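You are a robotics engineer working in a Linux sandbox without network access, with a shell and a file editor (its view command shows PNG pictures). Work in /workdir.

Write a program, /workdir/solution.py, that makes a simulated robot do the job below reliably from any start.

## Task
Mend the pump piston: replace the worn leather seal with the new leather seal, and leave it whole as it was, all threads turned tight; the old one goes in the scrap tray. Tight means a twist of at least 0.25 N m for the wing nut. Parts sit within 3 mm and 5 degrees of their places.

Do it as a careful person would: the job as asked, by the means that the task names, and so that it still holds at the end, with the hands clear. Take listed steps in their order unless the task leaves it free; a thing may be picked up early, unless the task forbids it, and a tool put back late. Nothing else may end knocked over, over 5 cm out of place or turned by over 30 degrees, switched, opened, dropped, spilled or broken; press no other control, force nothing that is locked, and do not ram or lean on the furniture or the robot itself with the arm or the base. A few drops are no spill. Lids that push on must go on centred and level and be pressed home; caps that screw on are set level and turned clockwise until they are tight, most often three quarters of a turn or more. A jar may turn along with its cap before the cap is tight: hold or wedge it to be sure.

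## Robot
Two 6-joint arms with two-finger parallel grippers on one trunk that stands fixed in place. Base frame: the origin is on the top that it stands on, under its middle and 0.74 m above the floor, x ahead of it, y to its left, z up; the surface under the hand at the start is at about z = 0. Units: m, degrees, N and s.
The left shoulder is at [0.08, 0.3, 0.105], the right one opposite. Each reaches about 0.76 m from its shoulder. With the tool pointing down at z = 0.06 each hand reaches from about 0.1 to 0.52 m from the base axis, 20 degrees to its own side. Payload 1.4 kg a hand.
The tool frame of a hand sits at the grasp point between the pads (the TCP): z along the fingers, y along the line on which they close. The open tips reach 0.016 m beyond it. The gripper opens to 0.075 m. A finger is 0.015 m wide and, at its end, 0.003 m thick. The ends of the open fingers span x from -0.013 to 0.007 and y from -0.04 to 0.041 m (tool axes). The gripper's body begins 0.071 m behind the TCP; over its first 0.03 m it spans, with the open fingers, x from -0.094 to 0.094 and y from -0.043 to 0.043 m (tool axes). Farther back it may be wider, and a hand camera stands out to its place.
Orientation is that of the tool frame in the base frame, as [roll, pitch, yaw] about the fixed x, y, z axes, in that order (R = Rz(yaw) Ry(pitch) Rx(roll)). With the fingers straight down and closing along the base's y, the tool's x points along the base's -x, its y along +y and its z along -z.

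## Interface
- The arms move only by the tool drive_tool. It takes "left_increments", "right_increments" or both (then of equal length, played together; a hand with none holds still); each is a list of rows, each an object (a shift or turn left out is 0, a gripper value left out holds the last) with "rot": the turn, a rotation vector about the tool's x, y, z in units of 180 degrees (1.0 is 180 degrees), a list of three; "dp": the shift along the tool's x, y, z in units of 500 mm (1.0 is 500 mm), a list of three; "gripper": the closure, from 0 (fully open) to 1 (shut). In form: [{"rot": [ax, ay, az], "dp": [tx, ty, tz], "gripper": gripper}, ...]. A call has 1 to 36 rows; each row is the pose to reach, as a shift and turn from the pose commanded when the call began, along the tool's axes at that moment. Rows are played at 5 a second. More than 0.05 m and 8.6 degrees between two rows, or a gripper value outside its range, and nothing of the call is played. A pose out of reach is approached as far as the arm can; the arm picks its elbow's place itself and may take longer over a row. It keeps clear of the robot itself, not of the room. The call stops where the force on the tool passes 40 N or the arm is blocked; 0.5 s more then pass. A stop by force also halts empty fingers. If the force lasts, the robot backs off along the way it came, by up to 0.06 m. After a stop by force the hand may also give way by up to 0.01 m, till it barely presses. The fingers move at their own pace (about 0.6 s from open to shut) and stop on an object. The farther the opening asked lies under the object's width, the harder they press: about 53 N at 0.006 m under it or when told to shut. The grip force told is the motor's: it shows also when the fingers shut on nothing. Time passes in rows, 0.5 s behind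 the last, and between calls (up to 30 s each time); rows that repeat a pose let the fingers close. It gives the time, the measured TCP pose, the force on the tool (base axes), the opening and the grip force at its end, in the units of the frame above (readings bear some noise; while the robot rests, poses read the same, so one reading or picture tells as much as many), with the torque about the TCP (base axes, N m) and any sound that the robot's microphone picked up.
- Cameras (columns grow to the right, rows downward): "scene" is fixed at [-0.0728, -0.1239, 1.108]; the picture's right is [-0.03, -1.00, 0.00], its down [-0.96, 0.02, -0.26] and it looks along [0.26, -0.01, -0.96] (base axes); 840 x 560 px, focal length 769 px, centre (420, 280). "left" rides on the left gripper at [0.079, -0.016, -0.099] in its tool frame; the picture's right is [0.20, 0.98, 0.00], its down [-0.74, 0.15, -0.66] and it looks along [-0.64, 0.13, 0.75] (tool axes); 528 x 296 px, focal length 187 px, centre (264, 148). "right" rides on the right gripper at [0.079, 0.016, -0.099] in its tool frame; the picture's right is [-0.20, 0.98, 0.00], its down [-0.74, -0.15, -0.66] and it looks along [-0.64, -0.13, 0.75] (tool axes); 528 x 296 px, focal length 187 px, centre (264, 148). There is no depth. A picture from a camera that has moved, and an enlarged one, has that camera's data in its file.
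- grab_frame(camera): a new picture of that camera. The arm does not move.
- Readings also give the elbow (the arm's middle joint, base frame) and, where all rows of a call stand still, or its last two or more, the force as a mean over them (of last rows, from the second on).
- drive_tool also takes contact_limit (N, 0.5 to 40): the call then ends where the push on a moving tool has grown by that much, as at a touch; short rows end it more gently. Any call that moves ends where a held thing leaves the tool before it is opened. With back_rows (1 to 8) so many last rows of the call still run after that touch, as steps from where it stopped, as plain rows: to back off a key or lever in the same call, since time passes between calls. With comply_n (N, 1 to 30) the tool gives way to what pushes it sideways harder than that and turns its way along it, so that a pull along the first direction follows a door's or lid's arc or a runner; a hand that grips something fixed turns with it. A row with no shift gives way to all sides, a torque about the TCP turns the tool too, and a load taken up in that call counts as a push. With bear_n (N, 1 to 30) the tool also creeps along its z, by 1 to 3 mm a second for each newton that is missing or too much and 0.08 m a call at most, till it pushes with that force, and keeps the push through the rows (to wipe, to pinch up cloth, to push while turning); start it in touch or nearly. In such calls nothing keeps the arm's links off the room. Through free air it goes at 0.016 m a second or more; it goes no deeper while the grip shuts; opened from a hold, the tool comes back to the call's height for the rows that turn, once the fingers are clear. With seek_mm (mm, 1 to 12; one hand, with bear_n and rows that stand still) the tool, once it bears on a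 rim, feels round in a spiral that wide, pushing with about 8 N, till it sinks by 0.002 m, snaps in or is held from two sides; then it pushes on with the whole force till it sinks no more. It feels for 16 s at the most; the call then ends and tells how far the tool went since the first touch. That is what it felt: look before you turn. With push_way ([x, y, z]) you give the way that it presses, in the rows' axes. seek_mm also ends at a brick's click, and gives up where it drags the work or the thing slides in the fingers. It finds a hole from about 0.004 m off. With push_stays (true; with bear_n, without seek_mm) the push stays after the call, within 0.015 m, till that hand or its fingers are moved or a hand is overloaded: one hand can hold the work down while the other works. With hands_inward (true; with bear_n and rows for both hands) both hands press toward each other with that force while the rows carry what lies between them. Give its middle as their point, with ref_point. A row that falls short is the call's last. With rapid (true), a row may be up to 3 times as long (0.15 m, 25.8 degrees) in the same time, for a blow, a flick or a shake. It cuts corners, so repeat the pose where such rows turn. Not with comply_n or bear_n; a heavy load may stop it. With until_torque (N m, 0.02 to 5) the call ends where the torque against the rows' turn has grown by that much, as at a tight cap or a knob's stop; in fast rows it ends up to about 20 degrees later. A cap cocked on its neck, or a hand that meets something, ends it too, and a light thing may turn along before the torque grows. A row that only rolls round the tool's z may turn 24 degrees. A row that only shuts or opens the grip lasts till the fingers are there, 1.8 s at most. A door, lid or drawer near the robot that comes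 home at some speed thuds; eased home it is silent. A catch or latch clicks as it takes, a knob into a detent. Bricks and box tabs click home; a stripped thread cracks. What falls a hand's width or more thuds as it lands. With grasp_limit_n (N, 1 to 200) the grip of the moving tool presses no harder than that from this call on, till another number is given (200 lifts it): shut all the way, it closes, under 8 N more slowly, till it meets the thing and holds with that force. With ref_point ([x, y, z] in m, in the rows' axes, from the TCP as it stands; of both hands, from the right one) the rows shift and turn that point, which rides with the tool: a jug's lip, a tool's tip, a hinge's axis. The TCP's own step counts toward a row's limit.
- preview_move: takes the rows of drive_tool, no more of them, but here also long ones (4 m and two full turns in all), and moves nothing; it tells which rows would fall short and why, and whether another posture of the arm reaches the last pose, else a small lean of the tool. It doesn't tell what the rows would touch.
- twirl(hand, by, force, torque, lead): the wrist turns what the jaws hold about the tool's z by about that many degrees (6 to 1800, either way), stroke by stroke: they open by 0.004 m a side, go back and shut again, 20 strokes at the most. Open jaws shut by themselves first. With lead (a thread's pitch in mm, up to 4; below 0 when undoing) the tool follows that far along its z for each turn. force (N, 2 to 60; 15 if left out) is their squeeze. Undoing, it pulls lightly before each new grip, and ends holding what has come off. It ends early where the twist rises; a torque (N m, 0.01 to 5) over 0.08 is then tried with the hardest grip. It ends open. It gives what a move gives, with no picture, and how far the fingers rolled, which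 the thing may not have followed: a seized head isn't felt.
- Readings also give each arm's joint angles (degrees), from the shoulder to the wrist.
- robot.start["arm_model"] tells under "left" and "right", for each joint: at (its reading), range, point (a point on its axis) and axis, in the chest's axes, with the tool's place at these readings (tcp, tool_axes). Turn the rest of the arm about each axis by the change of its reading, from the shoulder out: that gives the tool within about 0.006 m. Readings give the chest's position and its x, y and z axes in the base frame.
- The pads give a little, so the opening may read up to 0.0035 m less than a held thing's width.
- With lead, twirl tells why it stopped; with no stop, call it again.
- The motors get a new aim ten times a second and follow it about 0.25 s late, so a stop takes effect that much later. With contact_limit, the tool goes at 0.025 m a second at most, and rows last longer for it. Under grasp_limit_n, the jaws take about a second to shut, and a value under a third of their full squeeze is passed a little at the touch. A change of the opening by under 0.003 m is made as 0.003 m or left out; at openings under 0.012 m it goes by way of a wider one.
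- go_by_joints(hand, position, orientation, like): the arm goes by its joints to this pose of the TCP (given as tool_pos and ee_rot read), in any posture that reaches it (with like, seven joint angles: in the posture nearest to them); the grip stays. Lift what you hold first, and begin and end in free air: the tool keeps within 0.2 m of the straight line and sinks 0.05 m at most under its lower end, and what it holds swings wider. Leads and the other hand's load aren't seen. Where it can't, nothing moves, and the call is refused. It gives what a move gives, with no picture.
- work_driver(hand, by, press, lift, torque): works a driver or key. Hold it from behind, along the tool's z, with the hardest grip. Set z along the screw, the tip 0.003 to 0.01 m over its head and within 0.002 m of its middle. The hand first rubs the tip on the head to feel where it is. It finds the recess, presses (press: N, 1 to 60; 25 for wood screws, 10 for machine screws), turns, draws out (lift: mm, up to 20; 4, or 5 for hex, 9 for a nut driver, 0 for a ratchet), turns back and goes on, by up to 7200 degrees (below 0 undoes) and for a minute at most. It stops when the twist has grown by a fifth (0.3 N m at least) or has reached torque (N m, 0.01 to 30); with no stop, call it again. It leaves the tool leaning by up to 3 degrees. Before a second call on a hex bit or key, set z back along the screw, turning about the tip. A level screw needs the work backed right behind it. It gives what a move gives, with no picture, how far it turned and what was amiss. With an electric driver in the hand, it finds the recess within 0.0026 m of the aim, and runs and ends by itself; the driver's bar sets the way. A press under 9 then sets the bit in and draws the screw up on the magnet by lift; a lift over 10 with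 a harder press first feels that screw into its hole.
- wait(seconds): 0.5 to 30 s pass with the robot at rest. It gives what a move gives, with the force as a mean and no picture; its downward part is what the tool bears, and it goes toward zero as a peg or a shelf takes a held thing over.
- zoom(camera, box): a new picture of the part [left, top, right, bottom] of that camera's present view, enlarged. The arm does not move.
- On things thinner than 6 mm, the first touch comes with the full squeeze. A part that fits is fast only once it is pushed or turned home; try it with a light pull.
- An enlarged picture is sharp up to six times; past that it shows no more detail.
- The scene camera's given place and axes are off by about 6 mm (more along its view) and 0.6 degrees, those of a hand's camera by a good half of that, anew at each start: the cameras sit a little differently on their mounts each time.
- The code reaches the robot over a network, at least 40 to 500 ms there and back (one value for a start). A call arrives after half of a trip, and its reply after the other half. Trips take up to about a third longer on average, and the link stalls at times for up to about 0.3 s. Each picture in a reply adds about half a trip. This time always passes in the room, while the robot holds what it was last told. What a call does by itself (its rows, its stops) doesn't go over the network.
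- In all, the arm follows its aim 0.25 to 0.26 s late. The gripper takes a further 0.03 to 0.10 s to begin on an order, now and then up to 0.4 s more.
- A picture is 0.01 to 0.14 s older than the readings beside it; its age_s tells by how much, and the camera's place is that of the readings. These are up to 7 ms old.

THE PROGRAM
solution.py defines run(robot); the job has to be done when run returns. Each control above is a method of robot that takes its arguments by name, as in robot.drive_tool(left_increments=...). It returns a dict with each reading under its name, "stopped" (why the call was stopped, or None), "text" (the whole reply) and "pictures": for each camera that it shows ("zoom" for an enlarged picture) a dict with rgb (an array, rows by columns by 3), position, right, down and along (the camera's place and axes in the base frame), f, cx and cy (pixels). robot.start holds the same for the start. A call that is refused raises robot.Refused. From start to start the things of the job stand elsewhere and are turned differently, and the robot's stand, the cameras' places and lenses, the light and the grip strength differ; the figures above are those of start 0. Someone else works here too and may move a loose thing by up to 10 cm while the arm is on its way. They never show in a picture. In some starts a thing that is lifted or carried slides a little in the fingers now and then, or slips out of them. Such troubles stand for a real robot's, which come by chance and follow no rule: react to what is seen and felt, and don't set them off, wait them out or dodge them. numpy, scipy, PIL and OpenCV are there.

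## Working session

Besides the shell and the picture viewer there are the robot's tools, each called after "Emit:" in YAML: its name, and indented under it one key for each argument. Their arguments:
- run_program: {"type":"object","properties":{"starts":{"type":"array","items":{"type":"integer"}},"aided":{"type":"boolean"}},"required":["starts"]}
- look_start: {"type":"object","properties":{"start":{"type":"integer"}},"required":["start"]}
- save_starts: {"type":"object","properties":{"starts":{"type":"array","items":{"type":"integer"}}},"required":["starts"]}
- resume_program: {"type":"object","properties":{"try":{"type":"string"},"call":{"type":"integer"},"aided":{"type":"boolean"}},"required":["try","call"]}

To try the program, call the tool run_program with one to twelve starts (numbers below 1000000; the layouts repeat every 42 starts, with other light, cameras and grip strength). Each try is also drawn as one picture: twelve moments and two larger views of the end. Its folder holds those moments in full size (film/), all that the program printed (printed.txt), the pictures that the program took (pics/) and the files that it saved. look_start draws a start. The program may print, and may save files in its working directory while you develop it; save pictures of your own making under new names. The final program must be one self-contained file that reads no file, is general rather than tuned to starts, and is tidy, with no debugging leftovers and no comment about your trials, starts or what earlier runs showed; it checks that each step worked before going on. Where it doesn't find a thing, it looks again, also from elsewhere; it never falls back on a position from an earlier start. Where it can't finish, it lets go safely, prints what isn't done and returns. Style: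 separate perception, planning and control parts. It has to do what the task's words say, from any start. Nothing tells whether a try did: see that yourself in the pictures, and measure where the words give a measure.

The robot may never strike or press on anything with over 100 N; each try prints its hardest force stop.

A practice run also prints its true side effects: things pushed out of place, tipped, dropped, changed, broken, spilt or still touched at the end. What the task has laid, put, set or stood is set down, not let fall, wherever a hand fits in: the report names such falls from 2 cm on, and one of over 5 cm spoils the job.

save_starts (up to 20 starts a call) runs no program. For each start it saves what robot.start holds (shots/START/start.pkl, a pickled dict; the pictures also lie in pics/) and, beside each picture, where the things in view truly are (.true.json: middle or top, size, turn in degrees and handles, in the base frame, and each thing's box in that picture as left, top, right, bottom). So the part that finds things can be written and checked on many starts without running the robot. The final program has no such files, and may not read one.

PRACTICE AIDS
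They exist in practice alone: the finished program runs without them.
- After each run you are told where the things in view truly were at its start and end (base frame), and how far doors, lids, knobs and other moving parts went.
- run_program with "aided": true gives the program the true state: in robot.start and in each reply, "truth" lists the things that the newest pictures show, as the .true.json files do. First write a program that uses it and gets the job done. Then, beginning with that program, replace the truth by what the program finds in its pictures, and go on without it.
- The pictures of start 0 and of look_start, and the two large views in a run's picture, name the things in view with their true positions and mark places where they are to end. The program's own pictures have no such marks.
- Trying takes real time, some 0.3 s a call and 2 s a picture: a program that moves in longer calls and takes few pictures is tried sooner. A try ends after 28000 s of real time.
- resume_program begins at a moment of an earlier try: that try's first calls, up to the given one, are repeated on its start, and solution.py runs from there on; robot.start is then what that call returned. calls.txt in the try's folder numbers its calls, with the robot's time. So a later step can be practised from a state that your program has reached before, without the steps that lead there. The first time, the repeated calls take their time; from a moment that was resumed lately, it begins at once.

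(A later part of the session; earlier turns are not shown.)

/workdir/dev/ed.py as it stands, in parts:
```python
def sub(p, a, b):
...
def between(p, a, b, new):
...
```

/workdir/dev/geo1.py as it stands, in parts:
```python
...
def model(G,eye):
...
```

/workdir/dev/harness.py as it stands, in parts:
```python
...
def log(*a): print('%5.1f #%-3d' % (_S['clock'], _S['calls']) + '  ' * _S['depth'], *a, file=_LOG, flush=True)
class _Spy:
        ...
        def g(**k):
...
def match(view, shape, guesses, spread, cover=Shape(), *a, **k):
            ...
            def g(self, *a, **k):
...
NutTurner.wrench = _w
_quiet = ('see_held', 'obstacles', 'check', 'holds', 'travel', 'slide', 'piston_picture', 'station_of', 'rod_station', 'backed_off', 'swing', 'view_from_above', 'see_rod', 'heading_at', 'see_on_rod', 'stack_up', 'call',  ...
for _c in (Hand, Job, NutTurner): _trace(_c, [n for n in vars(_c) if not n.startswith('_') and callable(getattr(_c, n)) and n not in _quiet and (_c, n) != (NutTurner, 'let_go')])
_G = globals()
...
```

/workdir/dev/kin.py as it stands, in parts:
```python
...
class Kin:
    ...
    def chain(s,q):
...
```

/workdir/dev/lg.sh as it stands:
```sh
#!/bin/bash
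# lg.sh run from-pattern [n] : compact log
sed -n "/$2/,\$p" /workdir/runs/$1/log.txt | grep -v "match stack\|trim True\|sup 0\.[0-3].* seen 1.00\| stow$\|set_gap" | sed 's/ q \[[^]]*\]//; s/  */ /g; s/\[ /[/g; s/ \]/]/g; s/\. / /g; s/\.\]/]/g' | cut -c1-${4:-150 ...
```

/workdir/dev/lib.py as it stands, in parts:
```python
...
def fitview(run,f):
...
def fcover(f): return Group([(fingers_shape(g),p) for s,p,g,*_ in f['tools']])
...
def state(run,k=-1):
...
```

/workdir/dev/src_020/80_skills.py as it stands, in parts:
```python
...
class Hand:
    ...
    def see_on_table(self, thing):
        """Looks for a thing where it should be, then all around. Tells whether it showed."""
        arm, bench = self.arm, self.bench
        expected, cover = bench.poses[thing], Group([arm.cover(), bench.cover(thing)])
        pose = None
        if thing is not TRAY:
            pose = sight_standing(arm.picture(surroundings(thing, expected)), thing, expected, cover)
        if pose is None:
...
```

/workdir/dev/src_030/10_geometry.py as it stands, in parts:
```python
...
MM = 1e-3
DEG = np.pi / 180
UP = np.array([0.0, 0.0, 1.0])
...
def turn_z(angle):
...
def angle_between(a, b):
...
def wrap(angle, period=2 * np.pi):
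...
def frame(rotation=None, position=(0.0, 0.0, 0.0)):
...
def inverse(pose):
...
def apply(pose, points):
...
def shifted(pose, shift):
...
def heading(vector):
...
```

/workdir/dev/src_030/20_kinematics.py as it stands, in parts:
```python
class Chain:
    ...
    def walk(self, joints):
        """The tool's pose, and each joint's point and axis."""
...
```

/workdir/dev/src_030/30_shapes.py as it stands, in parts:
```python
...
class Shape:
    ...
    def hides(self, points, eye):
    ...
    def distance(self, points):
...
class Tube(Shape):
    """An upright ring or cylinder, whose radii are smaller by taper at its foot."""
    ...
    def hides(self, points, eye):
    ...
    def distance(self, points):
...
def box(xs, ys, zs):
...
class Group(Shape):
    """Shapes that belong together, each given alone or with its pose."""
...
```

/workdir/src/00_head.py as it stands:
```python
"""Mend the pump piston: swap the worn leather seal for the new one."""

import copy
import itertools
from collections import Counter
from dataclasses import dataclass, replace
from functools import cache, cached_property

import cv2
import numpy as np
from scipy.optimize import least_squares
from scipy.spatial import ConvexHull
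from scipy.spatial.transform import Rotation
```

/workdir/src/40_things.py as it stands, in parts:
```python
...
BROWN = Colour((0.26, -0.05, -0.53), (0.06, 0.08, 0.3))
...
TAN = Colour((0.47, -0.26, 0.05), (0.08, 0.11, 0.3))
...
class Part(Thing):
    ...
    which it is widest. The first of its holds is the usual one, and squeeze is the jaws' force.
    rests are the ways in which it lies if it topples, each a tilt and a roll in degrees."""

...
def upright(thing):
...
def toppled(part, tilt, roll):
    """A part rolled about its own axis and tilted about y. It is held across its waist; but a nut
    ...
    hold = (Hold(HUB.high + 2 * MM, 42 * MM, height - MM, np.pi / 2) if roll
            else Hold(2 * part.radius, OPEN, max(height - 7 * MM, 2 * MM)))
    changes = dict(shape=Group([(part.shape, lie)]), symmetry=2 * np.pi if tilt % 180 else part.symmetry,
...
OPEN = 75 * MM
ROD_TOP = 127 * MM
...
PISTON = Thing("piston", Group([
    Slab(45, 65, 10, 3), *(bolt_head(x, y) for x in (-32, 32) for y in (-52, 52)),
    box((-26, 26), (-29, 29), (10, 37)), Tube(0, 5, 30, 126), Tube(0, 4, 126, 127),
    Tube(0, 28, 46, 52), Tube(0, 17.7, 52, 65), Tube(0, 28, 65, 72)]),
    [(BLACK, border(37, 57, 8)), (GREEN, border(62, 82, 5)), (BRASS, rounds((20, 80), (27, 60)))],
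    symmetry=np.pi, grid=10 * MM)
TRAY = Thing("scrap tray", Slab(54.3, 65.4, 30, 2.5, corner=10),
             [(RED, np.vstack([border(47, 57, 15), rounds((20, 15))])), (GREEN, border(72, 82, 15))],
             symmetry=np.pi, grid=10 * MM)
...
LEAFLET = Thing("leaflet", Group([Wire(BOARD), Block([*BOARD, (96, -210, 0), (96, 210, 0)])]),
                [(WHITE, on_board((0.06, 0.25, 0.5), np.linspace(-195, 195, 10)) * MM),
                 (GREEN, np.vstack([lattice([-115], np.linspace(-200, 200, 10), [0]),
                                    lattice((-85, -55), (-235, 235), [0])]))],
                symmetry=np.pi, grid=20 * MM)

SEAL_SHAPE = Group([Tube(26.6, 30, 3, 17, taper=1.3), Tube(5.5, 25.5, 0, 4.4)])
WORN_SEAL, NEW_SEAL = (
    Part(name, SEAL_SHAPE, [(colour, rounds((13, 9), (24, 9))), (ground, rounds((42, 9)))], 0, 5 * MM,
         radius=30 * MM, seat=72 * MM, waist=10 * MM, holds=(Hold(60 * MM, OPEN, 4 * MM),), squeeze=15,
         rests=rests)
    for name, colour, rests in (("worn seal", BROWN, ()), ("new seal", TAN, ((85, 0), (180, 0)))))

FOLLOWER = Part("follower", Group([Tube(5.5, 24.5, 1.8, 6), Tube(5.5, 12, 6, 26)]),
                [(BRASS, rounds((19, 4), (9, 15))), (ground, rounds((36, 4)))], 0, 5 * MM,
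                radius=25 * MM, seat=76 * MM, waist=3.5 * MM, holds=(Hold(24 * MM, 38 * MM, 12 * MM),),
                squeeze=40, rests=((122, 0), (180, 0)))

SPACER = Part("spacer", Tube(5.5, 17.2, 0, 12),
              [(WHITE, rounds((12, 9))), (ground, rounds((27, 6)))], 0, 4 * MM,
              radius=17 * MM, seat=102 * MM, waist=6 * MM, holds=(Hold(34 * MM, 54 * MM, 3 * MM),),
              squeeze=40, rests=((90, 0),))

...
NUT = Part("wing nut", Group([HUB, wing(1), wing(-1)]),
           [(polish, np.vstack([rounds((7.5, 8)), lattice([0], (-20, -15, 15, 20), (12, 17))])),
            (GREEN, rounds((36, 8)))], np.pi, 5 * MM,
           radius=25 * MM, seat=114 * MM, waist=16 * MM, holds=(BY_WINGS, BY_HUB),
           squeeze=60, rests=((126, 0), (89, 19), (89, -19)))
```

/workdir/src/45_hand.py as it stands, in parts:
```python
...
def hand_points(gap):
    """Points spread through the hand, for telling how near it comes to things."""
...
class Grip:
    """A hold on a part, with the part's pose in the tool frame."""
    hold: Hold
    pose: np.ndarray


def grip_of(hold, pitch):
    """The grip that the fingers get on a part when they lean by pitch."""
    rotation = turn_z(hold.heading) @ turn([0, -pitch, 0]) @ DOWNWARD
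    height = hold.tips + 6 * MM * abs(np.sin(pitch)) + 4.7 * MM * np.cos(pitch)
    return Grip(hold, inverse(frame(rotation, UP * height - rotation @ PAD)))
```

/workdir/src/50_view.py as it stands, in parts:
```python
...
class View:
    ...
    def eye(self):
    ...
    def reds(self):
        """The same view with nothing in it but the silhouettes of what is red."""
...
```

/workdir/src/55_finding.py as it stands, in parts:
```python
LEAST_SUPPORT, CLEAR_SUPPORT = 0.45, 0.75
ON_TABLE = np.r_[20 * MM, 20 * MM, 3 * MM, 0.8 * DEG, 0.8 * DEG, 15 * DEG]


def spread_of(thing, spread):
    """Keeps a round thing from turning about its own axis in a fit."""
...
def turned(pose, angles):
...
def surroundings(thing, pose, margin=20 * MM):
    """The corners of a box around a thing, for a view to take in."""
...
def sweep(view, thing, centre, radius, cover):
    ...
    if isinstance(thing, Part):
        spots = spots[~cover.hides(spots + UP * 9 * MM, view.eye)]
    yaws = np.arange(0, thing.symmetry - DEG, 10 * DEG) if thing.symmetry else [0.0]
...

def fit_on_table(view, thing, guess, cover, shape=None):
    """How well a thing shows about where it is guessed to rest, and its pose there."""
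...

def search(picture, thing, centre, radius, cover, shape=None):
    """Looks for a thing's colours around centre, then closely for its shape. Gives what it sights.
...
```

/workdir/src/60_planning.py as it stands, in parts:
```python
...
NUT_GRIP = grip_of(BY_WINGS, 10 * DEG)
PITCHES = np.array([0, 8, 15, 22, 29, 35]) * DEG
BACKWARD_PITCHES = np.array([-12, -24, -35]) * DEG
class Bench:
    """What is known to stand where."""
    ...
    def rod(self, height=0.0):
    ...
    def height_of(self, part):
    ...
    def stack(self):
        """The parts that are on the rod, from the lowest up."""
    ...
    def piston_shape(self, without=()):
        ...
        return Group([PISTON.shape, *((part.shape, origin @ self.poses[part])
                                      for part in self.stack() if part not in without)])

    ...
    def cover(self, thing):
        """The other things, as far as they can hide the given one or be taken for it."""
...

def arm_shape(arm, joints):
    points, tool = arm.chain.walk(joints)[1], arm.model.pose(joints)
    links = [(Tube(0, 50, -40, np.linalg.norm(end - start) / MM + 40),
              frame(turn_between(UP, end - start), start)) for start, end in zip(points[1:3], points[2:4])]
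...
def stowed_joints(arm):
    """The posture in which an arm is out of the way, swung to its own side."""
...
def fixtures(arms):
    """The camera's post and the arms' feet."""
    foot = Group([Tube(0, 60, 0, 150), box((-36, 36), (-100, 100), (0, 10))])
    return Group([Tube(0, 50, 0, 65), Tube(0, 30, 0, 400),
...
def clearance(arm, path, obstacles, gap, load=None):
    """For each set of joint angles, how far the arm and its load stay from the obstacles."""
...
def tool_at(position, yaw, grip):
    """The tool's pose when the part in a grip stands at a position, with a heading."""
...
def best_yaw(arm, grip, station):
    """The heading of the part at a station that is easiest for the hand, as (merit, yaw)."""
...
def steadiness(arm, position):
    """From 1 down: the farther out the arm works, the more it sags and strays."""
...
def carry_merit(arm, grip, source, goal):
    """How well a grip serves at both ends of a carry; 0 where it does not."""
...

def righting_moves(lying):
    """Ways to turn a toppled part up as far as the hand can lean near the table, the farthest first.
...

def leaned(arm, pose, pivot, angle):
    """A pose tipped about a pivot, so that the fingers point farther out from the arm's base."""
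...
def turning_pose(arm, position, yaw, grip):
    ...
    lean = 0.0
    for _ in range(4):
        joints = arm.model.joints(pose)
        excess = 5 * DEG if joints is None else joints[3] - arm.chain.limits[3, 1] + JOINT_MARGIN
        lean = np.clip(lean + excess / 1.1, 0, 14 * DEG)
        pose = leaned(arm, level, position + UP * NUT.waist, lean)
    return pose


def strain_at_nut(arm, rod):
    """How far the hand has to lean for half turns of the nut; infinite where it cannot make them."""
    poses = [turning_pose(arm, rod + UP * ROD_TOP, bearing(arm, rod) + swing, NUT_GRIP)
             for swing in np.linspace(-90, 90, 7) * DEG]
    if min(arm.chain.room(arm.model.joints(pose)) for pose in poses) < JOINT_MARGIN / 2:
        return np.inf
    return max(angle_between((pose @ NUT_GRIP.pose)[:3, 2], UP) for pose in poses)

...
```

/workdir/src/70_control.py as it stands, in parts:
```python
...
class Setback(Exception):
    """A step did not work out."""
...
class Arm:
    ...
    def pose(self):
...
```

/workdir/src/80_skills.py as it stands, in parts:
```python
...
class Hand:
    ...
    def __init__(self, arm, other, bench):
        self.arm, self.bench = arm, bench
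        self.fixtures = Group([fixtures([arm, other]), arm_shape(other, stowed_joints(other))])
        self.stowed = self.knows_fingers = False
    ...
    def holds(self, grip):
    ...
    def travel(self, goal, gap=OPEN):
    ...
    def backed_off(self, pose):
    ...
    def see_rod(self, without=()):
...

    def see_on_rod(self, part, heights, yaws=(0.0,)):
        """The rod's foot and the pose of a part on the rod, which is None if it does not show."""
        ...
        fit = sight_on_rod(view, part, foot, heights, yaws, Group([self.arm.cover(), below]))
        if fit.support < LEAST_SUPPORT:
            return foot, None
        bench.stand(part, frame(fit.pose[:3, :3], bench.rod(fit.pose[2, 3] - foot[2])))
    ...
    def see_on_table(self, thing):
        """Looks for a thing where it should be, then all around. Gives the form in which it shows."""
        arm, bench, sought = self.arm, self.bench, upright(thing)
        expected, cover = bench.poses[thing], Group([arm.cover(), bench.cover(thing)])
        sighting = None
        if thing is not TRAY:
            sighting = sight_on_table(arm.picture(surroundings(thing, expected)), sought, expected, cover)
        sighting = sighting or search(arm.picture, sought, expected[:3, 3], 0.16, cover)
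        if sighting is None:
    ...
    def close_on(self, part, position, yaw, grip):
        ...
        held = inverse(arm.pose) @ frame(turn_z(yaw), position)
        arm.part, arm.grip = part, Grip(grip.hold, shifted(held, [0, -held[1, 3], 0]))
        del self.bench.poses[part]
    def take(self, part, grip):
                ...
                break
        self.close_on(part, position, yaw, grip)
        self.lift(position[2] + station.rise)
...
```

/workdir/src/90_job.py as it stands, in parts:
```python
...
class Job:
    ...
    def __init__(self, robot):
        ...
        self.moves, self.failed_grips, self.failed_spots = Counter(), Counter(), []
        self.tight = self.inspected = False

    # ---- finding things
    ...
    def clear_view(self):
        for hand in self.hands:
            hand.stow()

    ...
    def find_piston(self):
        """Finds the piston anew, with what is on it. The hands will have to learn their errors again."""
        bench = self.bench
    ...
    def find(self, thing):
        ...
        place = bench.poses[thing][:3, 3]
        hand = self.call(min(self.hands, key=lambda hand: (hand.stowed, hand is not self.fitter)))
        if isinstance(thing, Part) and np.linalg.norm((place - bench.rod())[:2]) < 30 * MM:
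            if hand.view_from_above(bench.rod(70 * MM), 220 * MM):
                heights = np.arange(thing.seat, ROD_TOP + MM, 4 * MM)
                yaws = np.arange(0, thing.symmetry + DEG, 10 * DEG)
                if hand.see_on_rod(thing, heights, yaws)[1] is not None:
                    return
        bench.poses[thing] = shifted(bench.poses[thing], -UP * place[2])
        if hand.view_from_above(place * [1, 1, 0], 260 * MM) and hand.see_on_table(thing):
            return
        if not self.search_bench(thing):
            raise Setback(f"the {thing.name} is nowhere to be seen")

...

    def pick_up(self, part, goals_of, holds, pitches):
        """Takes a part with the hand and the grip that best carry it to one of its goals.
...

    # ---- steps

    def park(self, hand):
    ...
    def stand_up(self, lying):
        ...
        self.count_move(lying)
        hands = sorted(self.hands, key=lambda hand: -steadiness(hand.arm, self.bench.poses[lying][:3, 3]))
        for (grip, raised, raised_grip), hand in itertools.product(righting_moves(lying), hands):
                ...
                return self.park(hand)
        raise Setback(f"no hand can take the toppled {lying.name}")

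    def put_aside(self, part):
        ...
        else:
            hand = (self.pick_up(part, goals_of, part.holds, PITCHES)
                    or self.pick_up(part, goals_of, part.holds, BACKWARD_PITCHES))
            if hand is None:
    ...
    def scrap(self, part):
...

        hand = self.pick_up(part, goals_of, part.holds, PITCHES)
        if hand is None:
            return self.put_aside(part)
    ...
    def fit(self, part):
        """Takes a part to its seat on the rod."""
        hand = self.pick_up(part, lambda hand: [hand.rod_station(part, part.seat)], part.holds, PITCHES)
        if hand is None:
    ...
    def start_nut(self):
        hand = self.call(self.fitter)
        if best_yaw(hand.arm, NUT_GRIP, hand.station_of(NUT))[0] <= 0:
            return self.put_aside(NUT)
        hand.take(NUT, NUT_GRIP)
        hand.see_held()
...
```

View /workdir/view/a.png

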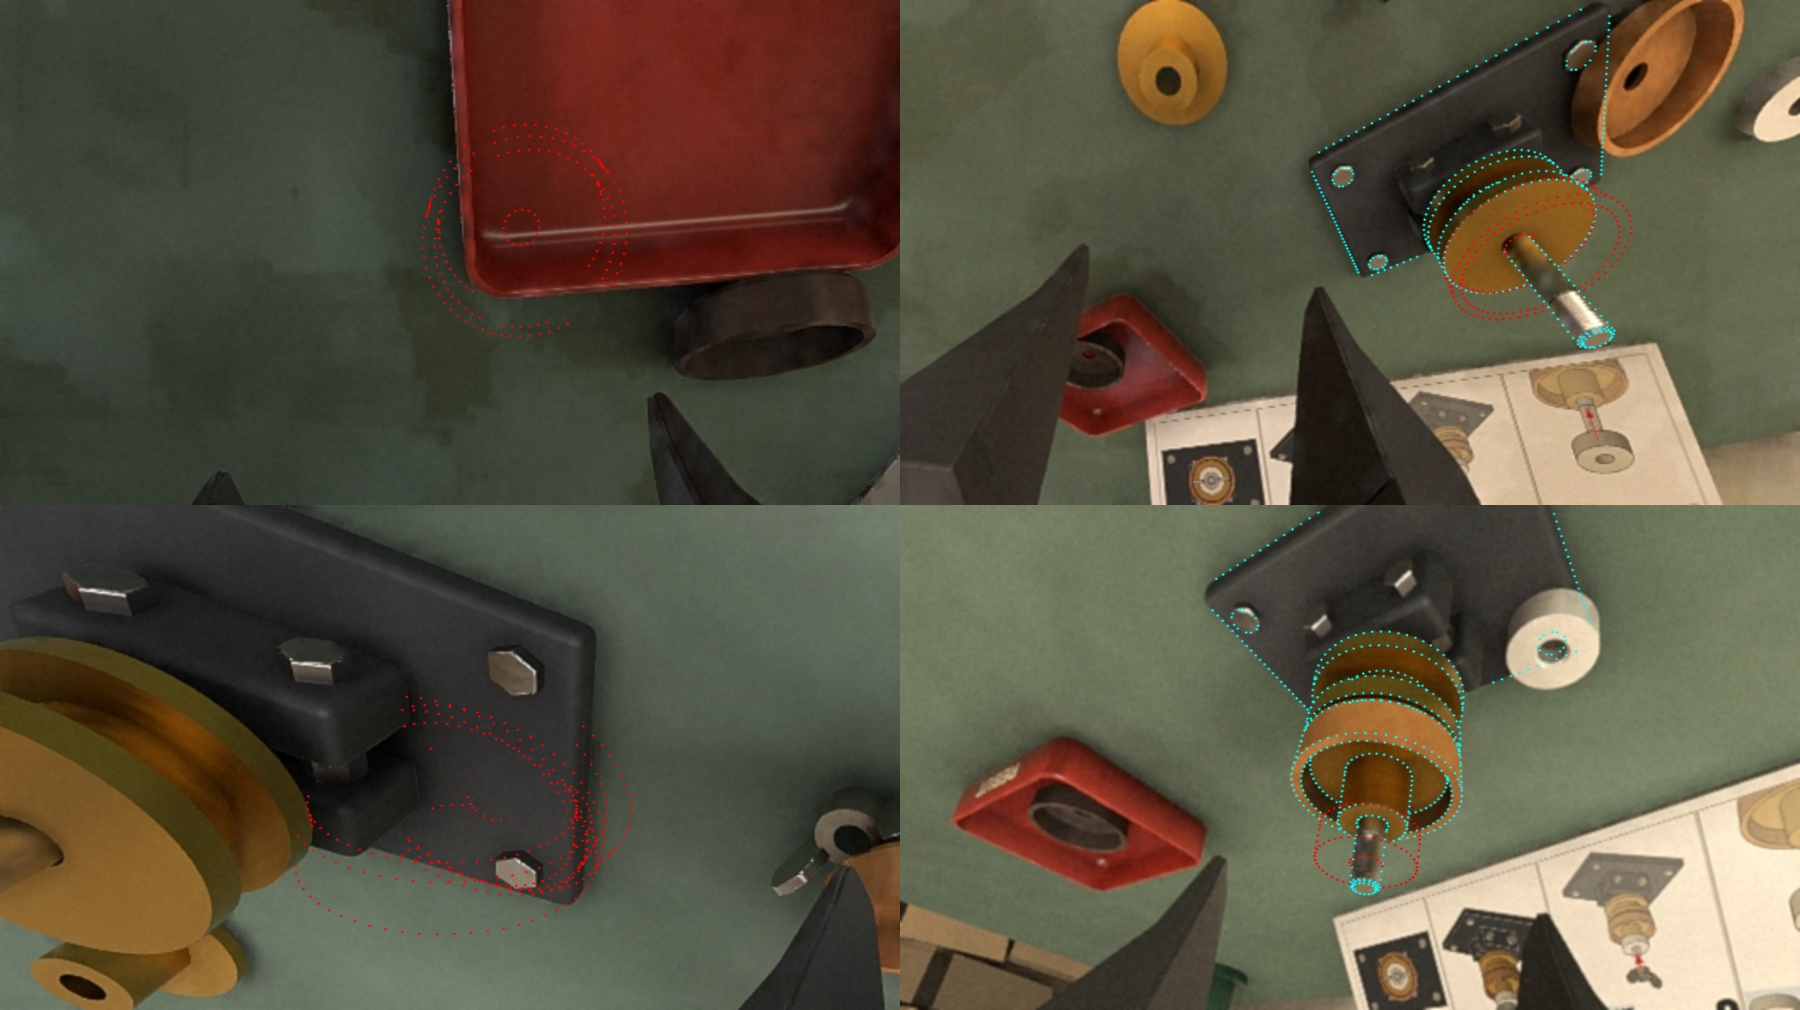

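```bash
cd /workdir && dev/lg.sh 032_start10 'stand_up' 75 230 | grep -v "match nut.*sup 0.[0-4]" | head -42; echo; n=$(grep -n "SETBACK" runs/032_start8/log.txt | head -1 | cut -d: -f1); sed -n "$((n-12)),$((n+32))p" runs/032_start8/log.txt | grep -v "match stack\|trim True\|set_gap" | sed 's/  */ /g; s/\[ /[/g' | cut -c1-170
```

```text
185.3 #116 stand_up wing nut@126/0
195.1 #117 glide l n25 err [-3.6 -0.1 1.8] at [84 507 225] F[-1 -1 -1] Tz -0.02 gap 75.0/0
195.1 #117 calibrate
202.3 #119 glide r n26 err [-4.1 1 0.7] at [271 21 198] F[-3 -1 -2] Tz -0.05 gap 75.0/0
202.3 #120 match fingers pic 120 sup 0.99 seen 1.00 at [272.3 26.3 196.6] d [-1.5 3.2 0.2 0 0 -0]
205.8 #121 glide r n6 err [1.4 -0.7 2.5] at [297 43 188] F[-2 -1 -1] Tz -0.07 gap 75.0/0
209.1 #123 glide r n6 err [-0.3 -2 -6.9] at [293 57 152] F[2 1 -0] Tz -0.04 gap 75.0/0
216.0 #125 glide r n23 err [0.2 -0.5 -4.2] at [302 50 155] F[2 3 1] Tz 0.07 gap 75.0/0
218.8 #127 glide r n6 err [0.1 -0.5 1.8] at [294 49 178] F[-1 -2 -1] Tz -0.04 gap 75.0/0
221.6 #129 glide r n6 err [-0 -1.3 1.4] at [301 57 162] F[-2 -4 -2] Tz -0.02 gap 75.0/0
221.6 #130 take wing nut@126/0 w50 h180 p30
225.5 #131 glide r n12 err [0.1 -3.1 1] at [163 -31 70] F[1 0 1] Tz -0.03 gap 75.0/0
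225.5 #131 see_on_table wing nut@126/0
225.5 #132 match nut@126 pic 132 sup 0.65 seen 1.00 at [150.4 8.6 1.9] d [-3.7 5.9 0.1 0.1 0.2 -0.3]
225.5 #132 -> wing nut@126/0
225.5 #132 close_on wing nut@126/0 [150.4 8.6 1.9] -1.309 w50 h180 p30
229.4 #133 glide r n5 err [-0.4 -2 -2.3] at [151 2 25] F[1 2 -1] Tz 0.05 gap 75.0/0
231.8 #135 glide r n2 err [0 -0.2 0.1] at [153 4 21] F[-0 -0 2] Tz -0.02 gap 74.9/0
233.4 #136 shut F[0 1 -0] Tz 0.02 gap 48.1/58
233.4 #136 lift 0.032
235.2 #137 !! drive_tool stopped in row 6 (right hand): the held thing left the tool; the commanded pose is now the measured one
235.2 #137 glide r n4 err [0.4 0.9 0.7] at [153 5 62] F[-0 -1 -0] Tz 0.02 gap 0.0/42
235.2 #137 SETBACK in lift the wing nut left the fingers
235.2 #137 retreat
239.0 #140 glide r n5 err [-0.3 1.1 1.5] at [161 -21 112] F[-1 -2 -1] Tz 0.08 gap 25.0/0
239.0 #140 find wing nut@126/0
241.4 #141 glide r n6 err [-0.2 0.6 -0.9] at [150 2 139] F[-1 -4 -3] Tz 0.04 gap 74.9/0
241.4 #141 see_on_table wing nut@126/0
241.4 #144 match nut@126 pic 144 sup 0.60 seen 1.00 at [137.5 54.9 2.3] d [0.8 15 2.3 0.1 -0.1 0.6]
241.4 #144 -> wing nut@126/0
241.4 #144 stand_up wing nut@126/0
241.4 #144 take wing nut@126/0 w50 h0 p-10
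246.5 #145 !! drive_tool None right hand out of reach, approached as far as the arm can: row 6 (row 6: the arm would meet the other arm; short by 0.022 m and 6.0 degrees)
246.5 #145 glide r n5 err [4 -12.9 17] at [139 54 92] F[-1 -10 -4] Tz -0.07 gap 74.9/0
246.5 #145 SETBACK in take the right arm stopped: out of reach
246.5 #145 retreat
247.3 #146 stand_up wing nut@126/0
247.3 #146 take wing nut@126/0 w50 h0 p-10
248.2 #147 !! drive_tool None right hand out of reach, approached as far as the arm can: row 1 (row 1: the arm would meet the other arm; short by 0.018 m and 6.0 degrees)
248.2 #147 glide r n1 err [3.9 -13 17] at [139 54 92] F[-0 -9 -3] Tz -0.06 gap 74.9/0
248.2 #147 SETBACK in take the right arm stopped: out of reach
248.2 #147 retreat

298.7 #158 stow
298.7 #158 take new seal w60 h0 p22
309.2 #159 glide r n18 err [2.3 1.2 7.2] q [-0.1 -0.7 -0.1 -0.5 0.1 0.4] at [476. 49. 79.] F[-9. -7. -4.] Tz -0.04 gap 74.7/0
309.2 #159 see_on_table new seal
309.2 #160 match seal pic 160 sup 0.95 seen 1.00 at [493.5 67.3 3.3] d [1.2 3.8 3.3 0.7 -0.3 -0. ]
309.2 #160 -> new seal
309.2 #160 close_on new seal [493.5 67.3 3.3] 0.699 w60 h0 p22
311.9 #161 glide r n5 err [3.6 1.7 7.1] q [-0.1 -0.3 -0.9 -0.1 0. 0.2] at [495. 67. 38.] F[-6. -6. -1.] Tz -0.05 gap 74.7/0
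321.7 #169 trim False err [5.3 5.5 10.8]
323.2 #170 glide r n2 err [3. 1.9 1.1] q [-0. 1.6 -3.3 1.1 0. -0. ] at [498. 72. 26.] F[-2. -1. -1.] Tz -0.02 gap 74.7/0
325.2 #171 shut F[-0. -1. 1.] Tz -0.02 gap 58.8/12
325.2 #171 lift 0.033
325.2 #171 SETBACK in lift a pose is out of the right arm's reach
325.2 #171 retreat
326.3 #172 lift 0.040
326.3 #172 SETBACK in lift a pose is out of the right arm's reach
326.3 #172 park right
326.3 #173 match seal pic 173 sup 0.88 seen 0.97 at [499.3 72.3 6.1] d [6.7 5.3 2.6 0.6 -0.2 -0. ]
326.3 #173 see_held True grip [5.3 -0.2 18.5] tilt 0.7 at [499.3 72.3 6.1]
326.3 #173 set_down St[234. 46. 0.]
335.6 #174 glide r n27 err [-2.5 -5. -7.9] q [-0.1 0.4 1.1 -0.1 -0.2 0.3] at [231. 39. 51.] F[-2. -3. -3.] Tz -0.07 gap 58.8/11
335.6 #175 match seal pic 175 sup 0.81 seen 0.97 at [231.5 40. 32. ] d [0.1 0.1 -0.1 -0. -0.1 -0. ]
335.6 #175 see_held True grip [5.2 -0.3 18.6] tilt 1.5 at [231.5 40. 32. ]
335.6 #175 lower [234.2 45.5 0. ] 1.103
338.3 #176 glide r n5 err [0.6 1.6 5.6] q [0. -0.4 -0.8 0.8 -0.1 -0.4] at [234. 45. 22.] F[-0. 1. 2.] Tz 0.04 gap 58.8/12
338.3 #176 -> True
338.3 #176 let_go
341.6 #178 glide r n5 err [-1.3 -1.9 -6.5] q [0. 0.4 1. -0.7 -0.1 -0.1] at [224. 25. 67.] F[2. -0. -2.] Tz 0.02 gap 71.8/0
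341.6 #178 see_on_table new seal
341.6 #179 match seal pic 179 sup 0.93 seen 1.00 at [235.3 47.7 3.9] d [0.5 0.6 0.8 0.8 0. -0. ]
341.6 #179 -> new seal
341.6 #179 fit new seal
341.6 #179 pick_up new seal . (.) .
341.6 #179 stow
341.6 #179 take new seal w60 h0 p8
345.4 #180 glide r n4 err [-0.1 -2.1 -0.8] q [-0.3 -0.7 1.2 -0.8 -0.2 0.1] at [232. 38. 78.] F[-2. -6. -3.] Tz -0.01 gap 74.7/0
345.4 #180 see_on_table new seal
345.4 #181 match seal pic 181 sup 0.95 seen 1.00 at [235.1 47.7 3.2] d [-0.2 -0. -0.7 0.7 0.1 0. ]
345.4 #181 -> new seal
345.4 #181 close_on new seal [235.1 47.7 3.2] 1.104 w60 h0 p8
348.1 #182 glide r n5 err [0.8 1.1 2.8] q [-0.1 0.1 -0.9 0.7 -0.1 0.3] at [236. 48. 33.] F[1. 3. 2.] Tz -0.06 gap 74.7/0
354.7 #187 glide r n2 err [-0.5 0. -0.1] q [0.1 0. 0. 0. -0.1 -0. ] at [234. 48. 24.] F[1. 2. 0.] Tz 0.00 gap 74.7/0
356.4 #188 shut F[1. 1. 1.] Tz 0.00 gap 58.8/9
```

```bash
cd /workdir && cat > dev/t.py <<'E'
from lib import *
job=state('032_start10',146); L,R=job.hands
q=R.arm.joints; print(q/DEG, R.arm.pose[:3,3], L.arm.joints/DEG)
sh=arm_shape(L.arm,stowed_joints(L.arm))
print('clear',clearance(R.arm,[q],sh,OPEN), 'hand',sh.distance(apply(R.arm.pose,hand_points(OPEN))).min())
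print(L.arm.chain.walk(L.arm.joints)[1].round(3)); print(R.arm.chain.walk(q)[1].round(3)); print(R.arm.chain.pose(q).round(3))
E
cd dev; python t.py; cd ..; grep -h "would meet" runs/0[1-3]*/log.txt | sed 's/.*(row [0-9]*: //; s/;.*//' | sort | uniq -c
python - <<'E'
import glob,re,collections,numpy as np
d=collections.defaultdict(list)
for f in glob.glob('/workdir/runs/03[02]_*/log.txt')+glob.glob('/workdir/runs/020_*/log.txt'):
    L=open(f).read().split('\n')
    for l in L:
        m=re.search(r'match (\w+) pic \d+ sup ([\d.]+) seen ([\d.]+) at \[([^\]]*)\]',l)
        if m and m[1] in('nut','seal','follower','spacer'):
            z=float(m[4].split()[2]); seat=dict(nut=(112,126),seal=(69,75),follower=(73,79),spacer=(99,105))[m[1]]
            if seat[0]<z<seat[1]: d[m[1]].append(float(m[2]))
for k,v in d.items(): print(k,len(v),np.percentile(v,[0,1,5,20,50]).round(2))
E
```

```text
[ 81.92  33.85  68.65  81.1   92.59 -13.15] [0.14 0.05 0.09] [-79.83 -28.41 104.94  73.98  91.29  -0.55]
clear [0.02] hand 0.021166606914872682
[[0.06 0.3  0.06]
 [0.06 0.32 0.1 ]
 [0.04 0.2  0.34]
 [0.08 0.42 0.45]
 [0.09 0.49 0.41]
 [0.09 0.47 0.36]]
[[ 0.06 -0.3   0.06]
 [ 0.06 -0.28  0.1 ]
 [ 0.08 -0.14  0.32]
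 [ 0.12  0.12  0.33]
 [ 0.12  0.15  0.25]
 [ 0.12  0.11  0.22]]
[[ 0.09 -0.99  0.04  0.13]
 [-0.99 -0.09 -0.07  0.06]
 [ 0.07 -0.03 -1.    0.09]
 [ 0.    0.    0.    1.  ]]
      4 the arm would meet the other arm
     13 the arm would meet the robot's body
nut 942 [0.27 0.57 0.67 0.72 0.77]
seal 42 [0.19 0.2  0.22 0.23 0.94]
follower 30 [0.66 0.66 0.67 0.77 0.8 ]
spacer 30 [0.79 0.82 0.9  0.94 0.95]
```

```bash
cd /workdir && cat > dev/e1.py <<'E'
import sys; sys.path.insert(0,'dev')
from ed import *
p='src/40_things.py'
sub(p,'''rests are the ways in which it lies if it topples, each a tilt and a roll in degrees."""''',
'''rests are the ways in which it may lie or lean after a fall, each a tilt and a roll in degrees."""''')
sub(p,'max(height - 7 * MM, 2 * MM)','max(height - 7 * MM, -MM)')
sub(p,'''SEAL_SHAPE = Group(''','''ANY_TILT = tuple((tilt, 0) for tilt in range(15, 181, 15))
SEAL_SHAPE = Group(''')
sub(p,'''         rests=rests)
    for name, colour, rests in (("worn seal", BROWN, ()), ("new seal", TAN, ((85, 0), (180, 0)))))''',
'''         rests=ANY_TILT)
    for name, colour in (("worn seal", BROWN), ("new seal", TAN)))''')
sub(p,'rests=((122, 0), (180, 0)))','rests=ANY_TILT)')
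sub(p,'rests=((90, 0),))','rests=ANY_TILT[:6])')

p='src/55_finding.py'
sub(p,'''15 * DEG]

''','''15 * DEG]
ASLANT = np.r_[20 * MM, 20 * MM, 5 * MM, 8 * DEG, 8 * DEG, 15 * DEG]

''')
sub(p,'~cover.hides(spots + UP * 9 * MM, view.eye)','~cover.hides(spots + UP * 16 * MM, view.eye)')
between(p,'def fit_on_table(','def search(','''def merit_of(fit):
    return fit.support * min(1.0, 2 * fit.seen)


def fit_on_table(view, thing, guess, cover, shape=None):
    """A thing about where it is guessed to rest, as (merit, thing, pose)."""
    if thing is TRAY:
        view, groups = view.reds(), [range(-20, 21, 5), range(70, 111, 5)]
    elif isinstance(thing, Part):
        groups = [range(0, int(thing.symmetry / DEG) or 1, 10)]
    else:
        groups = [range(-20, 21, 5)]
    fits = [match(view, shape or thing.shape, turned(guess, turns), spread_of(thing, ON_TABLE), cover,
                  reach=4 * thing.grid) for turns in groups]
    fit = max(fits, key=lambda found: found.support ** 2 * found.seen)
    return merit_of(fit), thing, fit.pose


def fit_fallen(view, form, guess, cover):
    """A part that lies about as in a toppled form, as (merit, form, pose). If it is round, it may
    lean on something, and the form is given the tilt that shows."""
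    part = form.part
    if part.symmetry or not form.symmetry:
        return fit_on_table(view, form, guess, cover)
    guesses = [pose @ form.lie for pose in turned(guess, range(0, 360, 15))]
    fit = match(view, part.shape, guesses, ASLANT, cover, reach=4 * part.grid)
    axis = fit.pose[:3, 2]
    tilt = 5 * round(angle_between(axis, UP) / DEG / 5)
    if tilt < 10:
        return merit_of(fit), part, fit.pose
    form = toppled(part, tilt if tilt <= 170 else 180, 0)
    rotation = turn_z(heading(axis))
    return merit_of(fit), form, frame(rotation, fit.pose[:3, 3] - rotation @ form.lie[:3, 3])


def sight_on_table(view, thing, guess, cover, shape=None):
    """A thing, or another form of it that shows clearly better, with its pose; or None."""
    sightings = [fit_on_table(view, thing, guess, cover, shape)]
    if isinstance(thing, Part) and sightings[0][0] < CLEAR_SUPPORT:
        part = upright(thing)
        if part is not thing:
            sightings.append(fit_on_table(view, part, guess, cover))
        for rest in part.rests:
            merit, form, pose = fit_fallen(view, toppled(part, *rest), guess * [1, 1, 1, 1], cover)
            sightings.append((merit - 0.1, form, pose))
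    merit, form, pose = max(sightings, key=lambda sighting: sighting[0])
    return (form, pose) if merit > LEAST_SUPPORT else None


'''.replace(' * [1, 1, 1, 1]',''))

p='src/60_planning.py'
sub(p,'for part in self.stack() if part not in without)])','for part in self.stack() if part not in (*without, *self.lost))])')
sub(p,'''def arm_shape(arm, joints):
''','''def arm_shape(arm, joints, radius=50):
''')
sub(p,'Tube(0, 50, -40, np','Tube(0, radius, -40, np')
sub(p,'box((-36, 36), (-100, 100), (0, 10))','box((-44, 44), (-108, 108), (0, 25))')
between(p,'def righting_moves(','def leaned(','''def clears_table(grip, gap, depth):
    """Whether the hand stays over the table where the part in a grip rests on it. The fingertips,
    which may touch, are allowed some depth."""
    points = hand_points(round(gap, 2))
    least = np.interp(points[:, 2], [-71 * MM, 16 * MM], [7 * MM, -depth])
    return bool((apply(inverse(grip.pose), points)[:, 2] > least).all())


def grips_on_fallen(lying):
    """Grips on a toppled part by its holds and, if it is round, by its usual one from any side."""
    for hold, pitch in itertools.product(lying.holds, range(-40, 46, 5)):
        yield grip_of(hold, pitch * DEG)
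    if not lying.part.symmetry:
        for yaw, pitch in itertools.product(range(0, 360, 30), PITCHES[::2]):
            grip = grip_of(replace(lying.part.holds[0], heading=yaw * DEG), pitch)
            yield Grip(grip.hold, grip.pose @ inverse(lying.lie))


def righting_moves(arm, lying, station):
    """Ways to turn a toppled part toward upright. Each is its merit, the grip on the part, the form
    that the part has when it is set down, and the same grip on that form."""
    for grip in grips_on_fallen(lying):
        merit = best_yaw(arm, grip, station)[0] if clears_table(grip, grip.hold.opening, 3 * MM) else 0
        if merit <= 0:
            continue
        for swing in {min(swing, lying.tilt) for swing in (85, 75, 65, 52, 40, 20, 0)}:
            raised = toppled(lying.part, lying.tilt - swing, lying.roll)
            raised_grip = Grip(grip.hold, grip.pose @ lying.lie @ inverse(raised.lie))
            if clears_table(raised_grip, grip.hold.width + 12 * MM, 9 * MM):
                lean = max(angle_between(g.pose[:3, 2], -UP) for g in (grip, raised_grip))
                gain = np.exp(-max(raised.tilt - 15, 0) / 35) * (1 - 0.3 * lean)
                yield merit ** 0.3 * steadiness(arm, station.position) * gain, grip, raised, raised_grip


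''')

p='src/80_skills.py'
sub(p,'arm_shape(other, stowed_joints(other))','arm_shape(other, stowed_joints(other), radius=72)')
sub(p,'def see_on_rod(self, part, heights, yaws=(0.0,)):','def see_on_rod(self, part, heights, yaws=(0.0,), least=LEAST_SUPPORT):')
sub(p,'''        if fit.support < LEAST_SUPPORT:
            return foot, None''','''        if fit.support < least:
            return foot, None''')
sub(p,'''        arm, bench, sought = self.arm, self.bench, upright(thing)
''','''        arm, bench = self.arm, self.bench
''')
sub(p,'surroundings(thing, expected)), sought, expected, cover)','surroundings(thing, expected)), thing, expected, cover)')
sub(p,'search(arm.picture, sought, expected','search(arm.picture, upright(thing), expected')
sub(p,'shifted(held, [0, -held[1, 3], 0])','shifted(held, [0, (grip.pose - held)[1, 3], 0])')
between(p,'''        for _ in range(4):
            station = self.station_of(part)''','''        self.close_on(part, position, yaw, grip)''','''        for _ in range(4):
            station = self.station_of(part)
            yaw, swerve = self.heading_at(part, grip, station), 0.0
            self.travel(self.backed_off(tool_at(station.position, yaw, grip)), grip.hold.opening)
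            if part in self.bench.stack():
                position = self.see_rod()[1] + UP * self.bench.height_of(part)
            elif self.see_on_table(part) is part:
                position = self.bench.poses[part][:3, 3]
                if part.symmetry:
                    swerve = wrap(heading(self.bench.poses[part][:3, 0]) - yaw, part.symmetry)
            else:
                raise Setback(f"the {part.name} is not as it was")
            if np.linalg.norm(position - station.position) < 12 * MM and abs(swerve) < 12 * DEG:
                break
''')
sub(p,'self.close_on(part, position, yaw, grip)','self.close_on(part, position, yaw + swerve, grip)')

p='src/90_job.py'
sub(p,'''        for hand in self.hands:
            hand.arm.model.sightings.clear()''','''        bench.lost.update(stack[-1:])
        for hand in self.hands:
            hand.arm.model.sightings.clear()''')
sub(p,'''        """Finds the piston anew, with what is on it. The hands will have to learn their errors again."""''',
'''        """Finds the piston anew. Its topmost part is then in doubt, and so are the arms' errors."""''')
between(p,'''        hand = self.call(min(self.hands, key=lambda hand: (hand.stowed''','''        if not self.search_bench(thing):''','''        hand = self.call(min(self.hands, key=lambda hand: (hand.stowed, hand is not self.fitter)))
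        self.asides.rotate(-1)
        if isinstance(thing, Part) and np.linalg.norm((place - bench.rod())[:2]) < 30 * MM:
            if hand.view_from_above(bench.rod(70 * MM), 220 * MM, self.asides):
                heights = np.arange(thing.seat, ROD_TOP + MM, 4 * MM)
                yaws = np.arange(0, thing.symmetry + DEG, 10 * DEG)
                if hand.see_on_rod(thing, heights, yaws, least=0.57)[1] is not None:
                    return
        bench.poses[thing] = shifted(bench.poses[thing], -UP * place[2])
        if hand.view_from_above(place * [1, 1, 0], 260 * MM, self.asides) and hand.see_on_table(thing):
            return
''')
sub(p,'''        self.tight = self.inspected = False
''','''        self.asides = deque([-60, 0, 30, -30, 60])
        self.tight = self.inspected = False
''')
sub('src/00_head.py','import Counter','import Counter, deque')
between(p,'    def pick_up(','    # ---- steps','''    def hands_near(self, part):
        """The hands, without one that would have to reach much farther for a part than the other."""
        merits = [steadiness(hand.arm, self.bench.poses[part][:3, 3]) for hand in self.hands]
        return [hand for hand, merit in zip(self.hands, merits) if merit > max(merits) / 2]

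    def has_failed(self, hand, grip):
        return self.failed_grips[hand, grip.attitude] >= 2

    def take(self, hand, part, grip):
        """Lets a hand take a part, and keeps count if that fails."""
        self.call(hand)
        self.failed_grips[hand, grip.attitude] += 1
        hand.take(part, grip)
        self.failed_grips.clear()

    def pick_up(self, part, goals_of, hands, pitches=PITCHES):
        """Takes a part with the hand and the grip that best carry it to one of its goals.

        Gives that hand, or None if none of them can."""
        options = []
        for hand in hands:
            source = hand.station_of(part)
            for goal, hold, pitch in itertools.product(goals_of(hand), part.holds, pitches):
                grip = grip_of(hold, pitch)
                if not self.has_failed(hand, grip):
                    merit = carry_merit(hand.arm, grip, source, goal) * (1 - 1.2 * abs(pitch))
                    options.append((merit * (1 if hand.arm.model.sightings else 0.5), hand, grip))
        merit, hand, grip = max(options, key=lambda option: option[0], default=(0, None, None))
        if merit <= 0:
            return None
        self.take(hand, part, grip)
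        return hand

''')
between(p,'''        hands = sorted(self.hands, key=lambda hand: -steadiness''','''        raise Setback(f"no hand can take the toppled''','''        stations = {hand: list(self.parking_stations(hand, lying))[::3] for hand in self.hands}
        moves = [(*move, hand) for hand in self.hands
                 for move in righting_moves(hand.arm, lying, hand.station_of(lying))]
        for _, grip, raised, raised_grip, hand in sorted(moves, key=lambda move: -move[0]):
            arm = hand.arm
            if not self.has_failed(hand, grip) and any(
                    best_yaw(arm, raised_grip, station)[0] > 0.3 for station in stations[hand]):
                self.take(hand, lying, grip)
                arm.part = raised
                arm.grip = Grip(grip.hold, arm.grip.pose @ inverse(grip.pose) @ raised_grip.pose)
                return self.park(hand)
''')
sub(p,'''self.pick_up(part, goals_of, part.holds, PITCHES)
                    or self.pick_up(part, goals_of, part.holds, BACKWARD_PITCHES))''','''self.pick_up(part, goals_of, self.hands)
                    or self.pick_up(part, goals_of, self.hands, BACKWARD_PITCHES))''')
sub(p,'hand = self.pick_up(part, goals_of, part.holds, PITCHES)\n','hand = self.pick_up(part, goals_of, self.hands_near(part))\n')
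sub(p,'part.seat)], part.holds, PITCHES)','part.seat)], self.hands_near(part))')
sub(p,'''        if best_yaw(hand.arm, NUT_GRIP, hand.station_of(NUT))[0] <= 0:
            return self.put_aside(NUT)
        hand.take(NUT, NUT_GRIP)''','''        if self.has_failed(hand, NUT_GRIP) or best_yaw(hand.arm, NUT_GRIP, hand.station_of(NUT))[0] <= 0:
            return self.put_aside(NUT)
        self.take(hand, NUT, NUT_GRIP)''')
sub('src/45_hand.py','''    pose: np.ndarray

''','''    pose: np.ndarray

    @property
    def attitude(self):
        """Tells grips apart by how the part is turned in the fingers."""
        return tuple(self.pose[:3, :3].round(1).flat)

''')
sub('dev/harness.py',"'best_at_nut')","'best_at_nut', 'has_failed', 'hands_near')")
sub('dev/harness.py',"(_c, n) != (NutTurner, 'let_go')","(_c, n) not in ((NutTurner, 'let_go'), (Job, 'take'))")
E
python dev/e1.py && cat > dev/t.py <<'E'
from lib import *
import time
for run,call,tags,part in (('032_start2',196,range(196,215),WORN_SEAL),('032_start3',195,range(195,212),NEW_SEAL),('032_start8',196,range(196,212),NEW_SEAL),('032_start1',264,range(264,272),SPACER)):
    F=fits(run); seen=set(); print(run)
    for f in F:
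        if f['tag'] in tags and f['name'] in('seal','spacer') and f['tag'] not in seen and f['guess'][2,3]<0.03:
            seen.add(f['tag']); v=fitview(run,f)
            b=Bench(); names={t.name:t for t in (PISTON,TRAY,LEAFLET,NUT,SPACER,FOLLOWER,NEW_SEAL,WORN_SEAL)}
            b.poses={names[k]:p for k,p in f['poses'].items()}
            t=time.time(); s=sight_on_table(v,part,f['guess'],Group([fcover(f),b.cover(part)]))
            print(f['tag'],'eye z %.2f'%v.eye[2],(f['guess'][:3,3]*1e3).round(),s and (getattr(s[0],'tilt',0),(s[1][:3,3]*1e3).round(1),round(heading(s[1][:3,0])/DEG), round(fit_on_table(v,s[0],s[1],Group([fcover(f),b.cover(part)]))[0],2)),'%.1fs'%(time.time()-t))
E
cd dev && python t.py
```

```text
032_start2
196 eye z 0.23 [ 382. -256.    0.] None 2.4s
198 eye z 0.23 [ 412. -166.    0.] None 2.3s
199 eye z 0.23 [ 407. -141.    0.] None 2.3s
200 eye z 0.23 [ 417. -191.    0.] None 2.3s
201 eye z 0.23 [ 382. -136.    0.] None 2.3s
202 eye z 0.23 [ 437. -166.    0.] None 2.2s
203 eye z 0.23 [ 297. -256.    0.] (90, array([ 308.6, -261.1,   -0.1]), -90, 0.65) 2.5s
205 eye z 1.02 [ 415. -150.    0.] (40, array([ 404.4, -152.7,    1.1]), -1, 0.76) 2.7s
206 eye z 1.02 [ 400. -170.    0.] (40, array([ 404.1, -152.6,    1.6]), -1, 0.74) 2.8s
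207 eye z 1.02 [ 425. -175.    0.] (40, array([ 404.4, -152.7,    1. ]), -1, 0.77) 2.9s
208 eye z 1.02 [ 400. -130.    0.] (40, array([ 404.4, -152.7,    1.1]), -1, 0.76) 2.8s
209 eye z 1.02 [ 400. -195.    0.] None 2.5s
210 eye z 1.02 [ 425. -125.    0.] None 2.8s
213 eye z 1.02 [ 415. -150.    0.] (40, array([ 404.3, -152.7,    1.2]), -1, 0.76) 3.0s
214 eye z 1.02 [ 400. -170.    0.] (40, array([ 404.1, -152.6,    1.6]), -1, 0.75) 3.0s
032_start3
197 eye z 0.23 [307.  84.   0.] None 1.6s
199 eye z 0.23 [302. 139.   0.] (15, array([300.1, 140.7,   1.3]), 89, 0.91) 2.9s
200 eye z 0.23 [317. 159.   0.] None 2.6s
201 eye z 0.23 [327. 134.   0.] None 2.5s
202 eye z 0.23 [272. 154.   0.] None 2.6s
203 eye z 0.23 [292. 169.   0.] None 2.6s
204 eye z 0.23 [282. 124.   0.] None 2.5s
206 eye z 1.00 [295. 135.   0.] (15, array([299.9, 140.3,   0.4]), 90, 0.66) 3.0s
207 eye z 1.00 [275. 150.   0.] (75, array([289.4, 167.6,   6.6]), 60, 0.65) 3.0s
208 eye z 1.00 [270. 125.   0.] None 2.6s
209 eye z 1.00 [180. -25.   0.] None 2.6s
210 eye z 1.00 [295. 110.   0.] None 2.5s
211 eye z 1.00 [190. 590.   0.] None 2.5s
032_start8
196 eye z 0.19 [ 315. -120.    0.] None 2.4s
198 eye z 0.19 [315.  -5.   0.] (30, array([303.5, -11.2,   3.4]), 35, 0.86) 2.5s
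199 eye z 0.19 [295.  20.   0.] None 2.4s
200 eye z 0.19 [285. -15.   0.] (30, array([303.3, -11.3,   3.4]), 35, 0.85) 2.6s
201 eye z 0.19 [315. -30.   0.] (30, array([303.1, -11.3,   3.6]), 35, 0.85) 2.4s
203 eye z 0.44 [310.  50.   0.] (30, array([305.2, -14.6,  -0.3]), 37, 0.84) 2.7s
204 eye z 0.44 [305.  25.   0.] (30, array([305.3, -14.1,  -0.5]), 37, 0.85) 2.8s
205 eye z 0.44 [290.  65.   0.] None 2.5s
206 eye z 0.44 [415.   5.   0.] None 2.3s
207 eye z 0.44 [320.  75.   0.] None 2.4s
208 eye z 0.44 [285.  40.   0.] None 2.4s
211 eye z 0.44 [310.  50.   0.] (30, array([305.5, -13.3,  -0.8]), 37, 0.82) 2.6s
032_start1
266 eye z 0.24 [310.  69.   0.] None 0.7s
268 eye z 0.24 [350. 129.   0.] (0, array([340.6, 123.4,   7.7]), 0, 0.86) 0.1s
270 eye z 0.14 [341. 123.   8.] (0, array([339.8, 123.9,   8.8]), 0, 0.81) 0.1s
```

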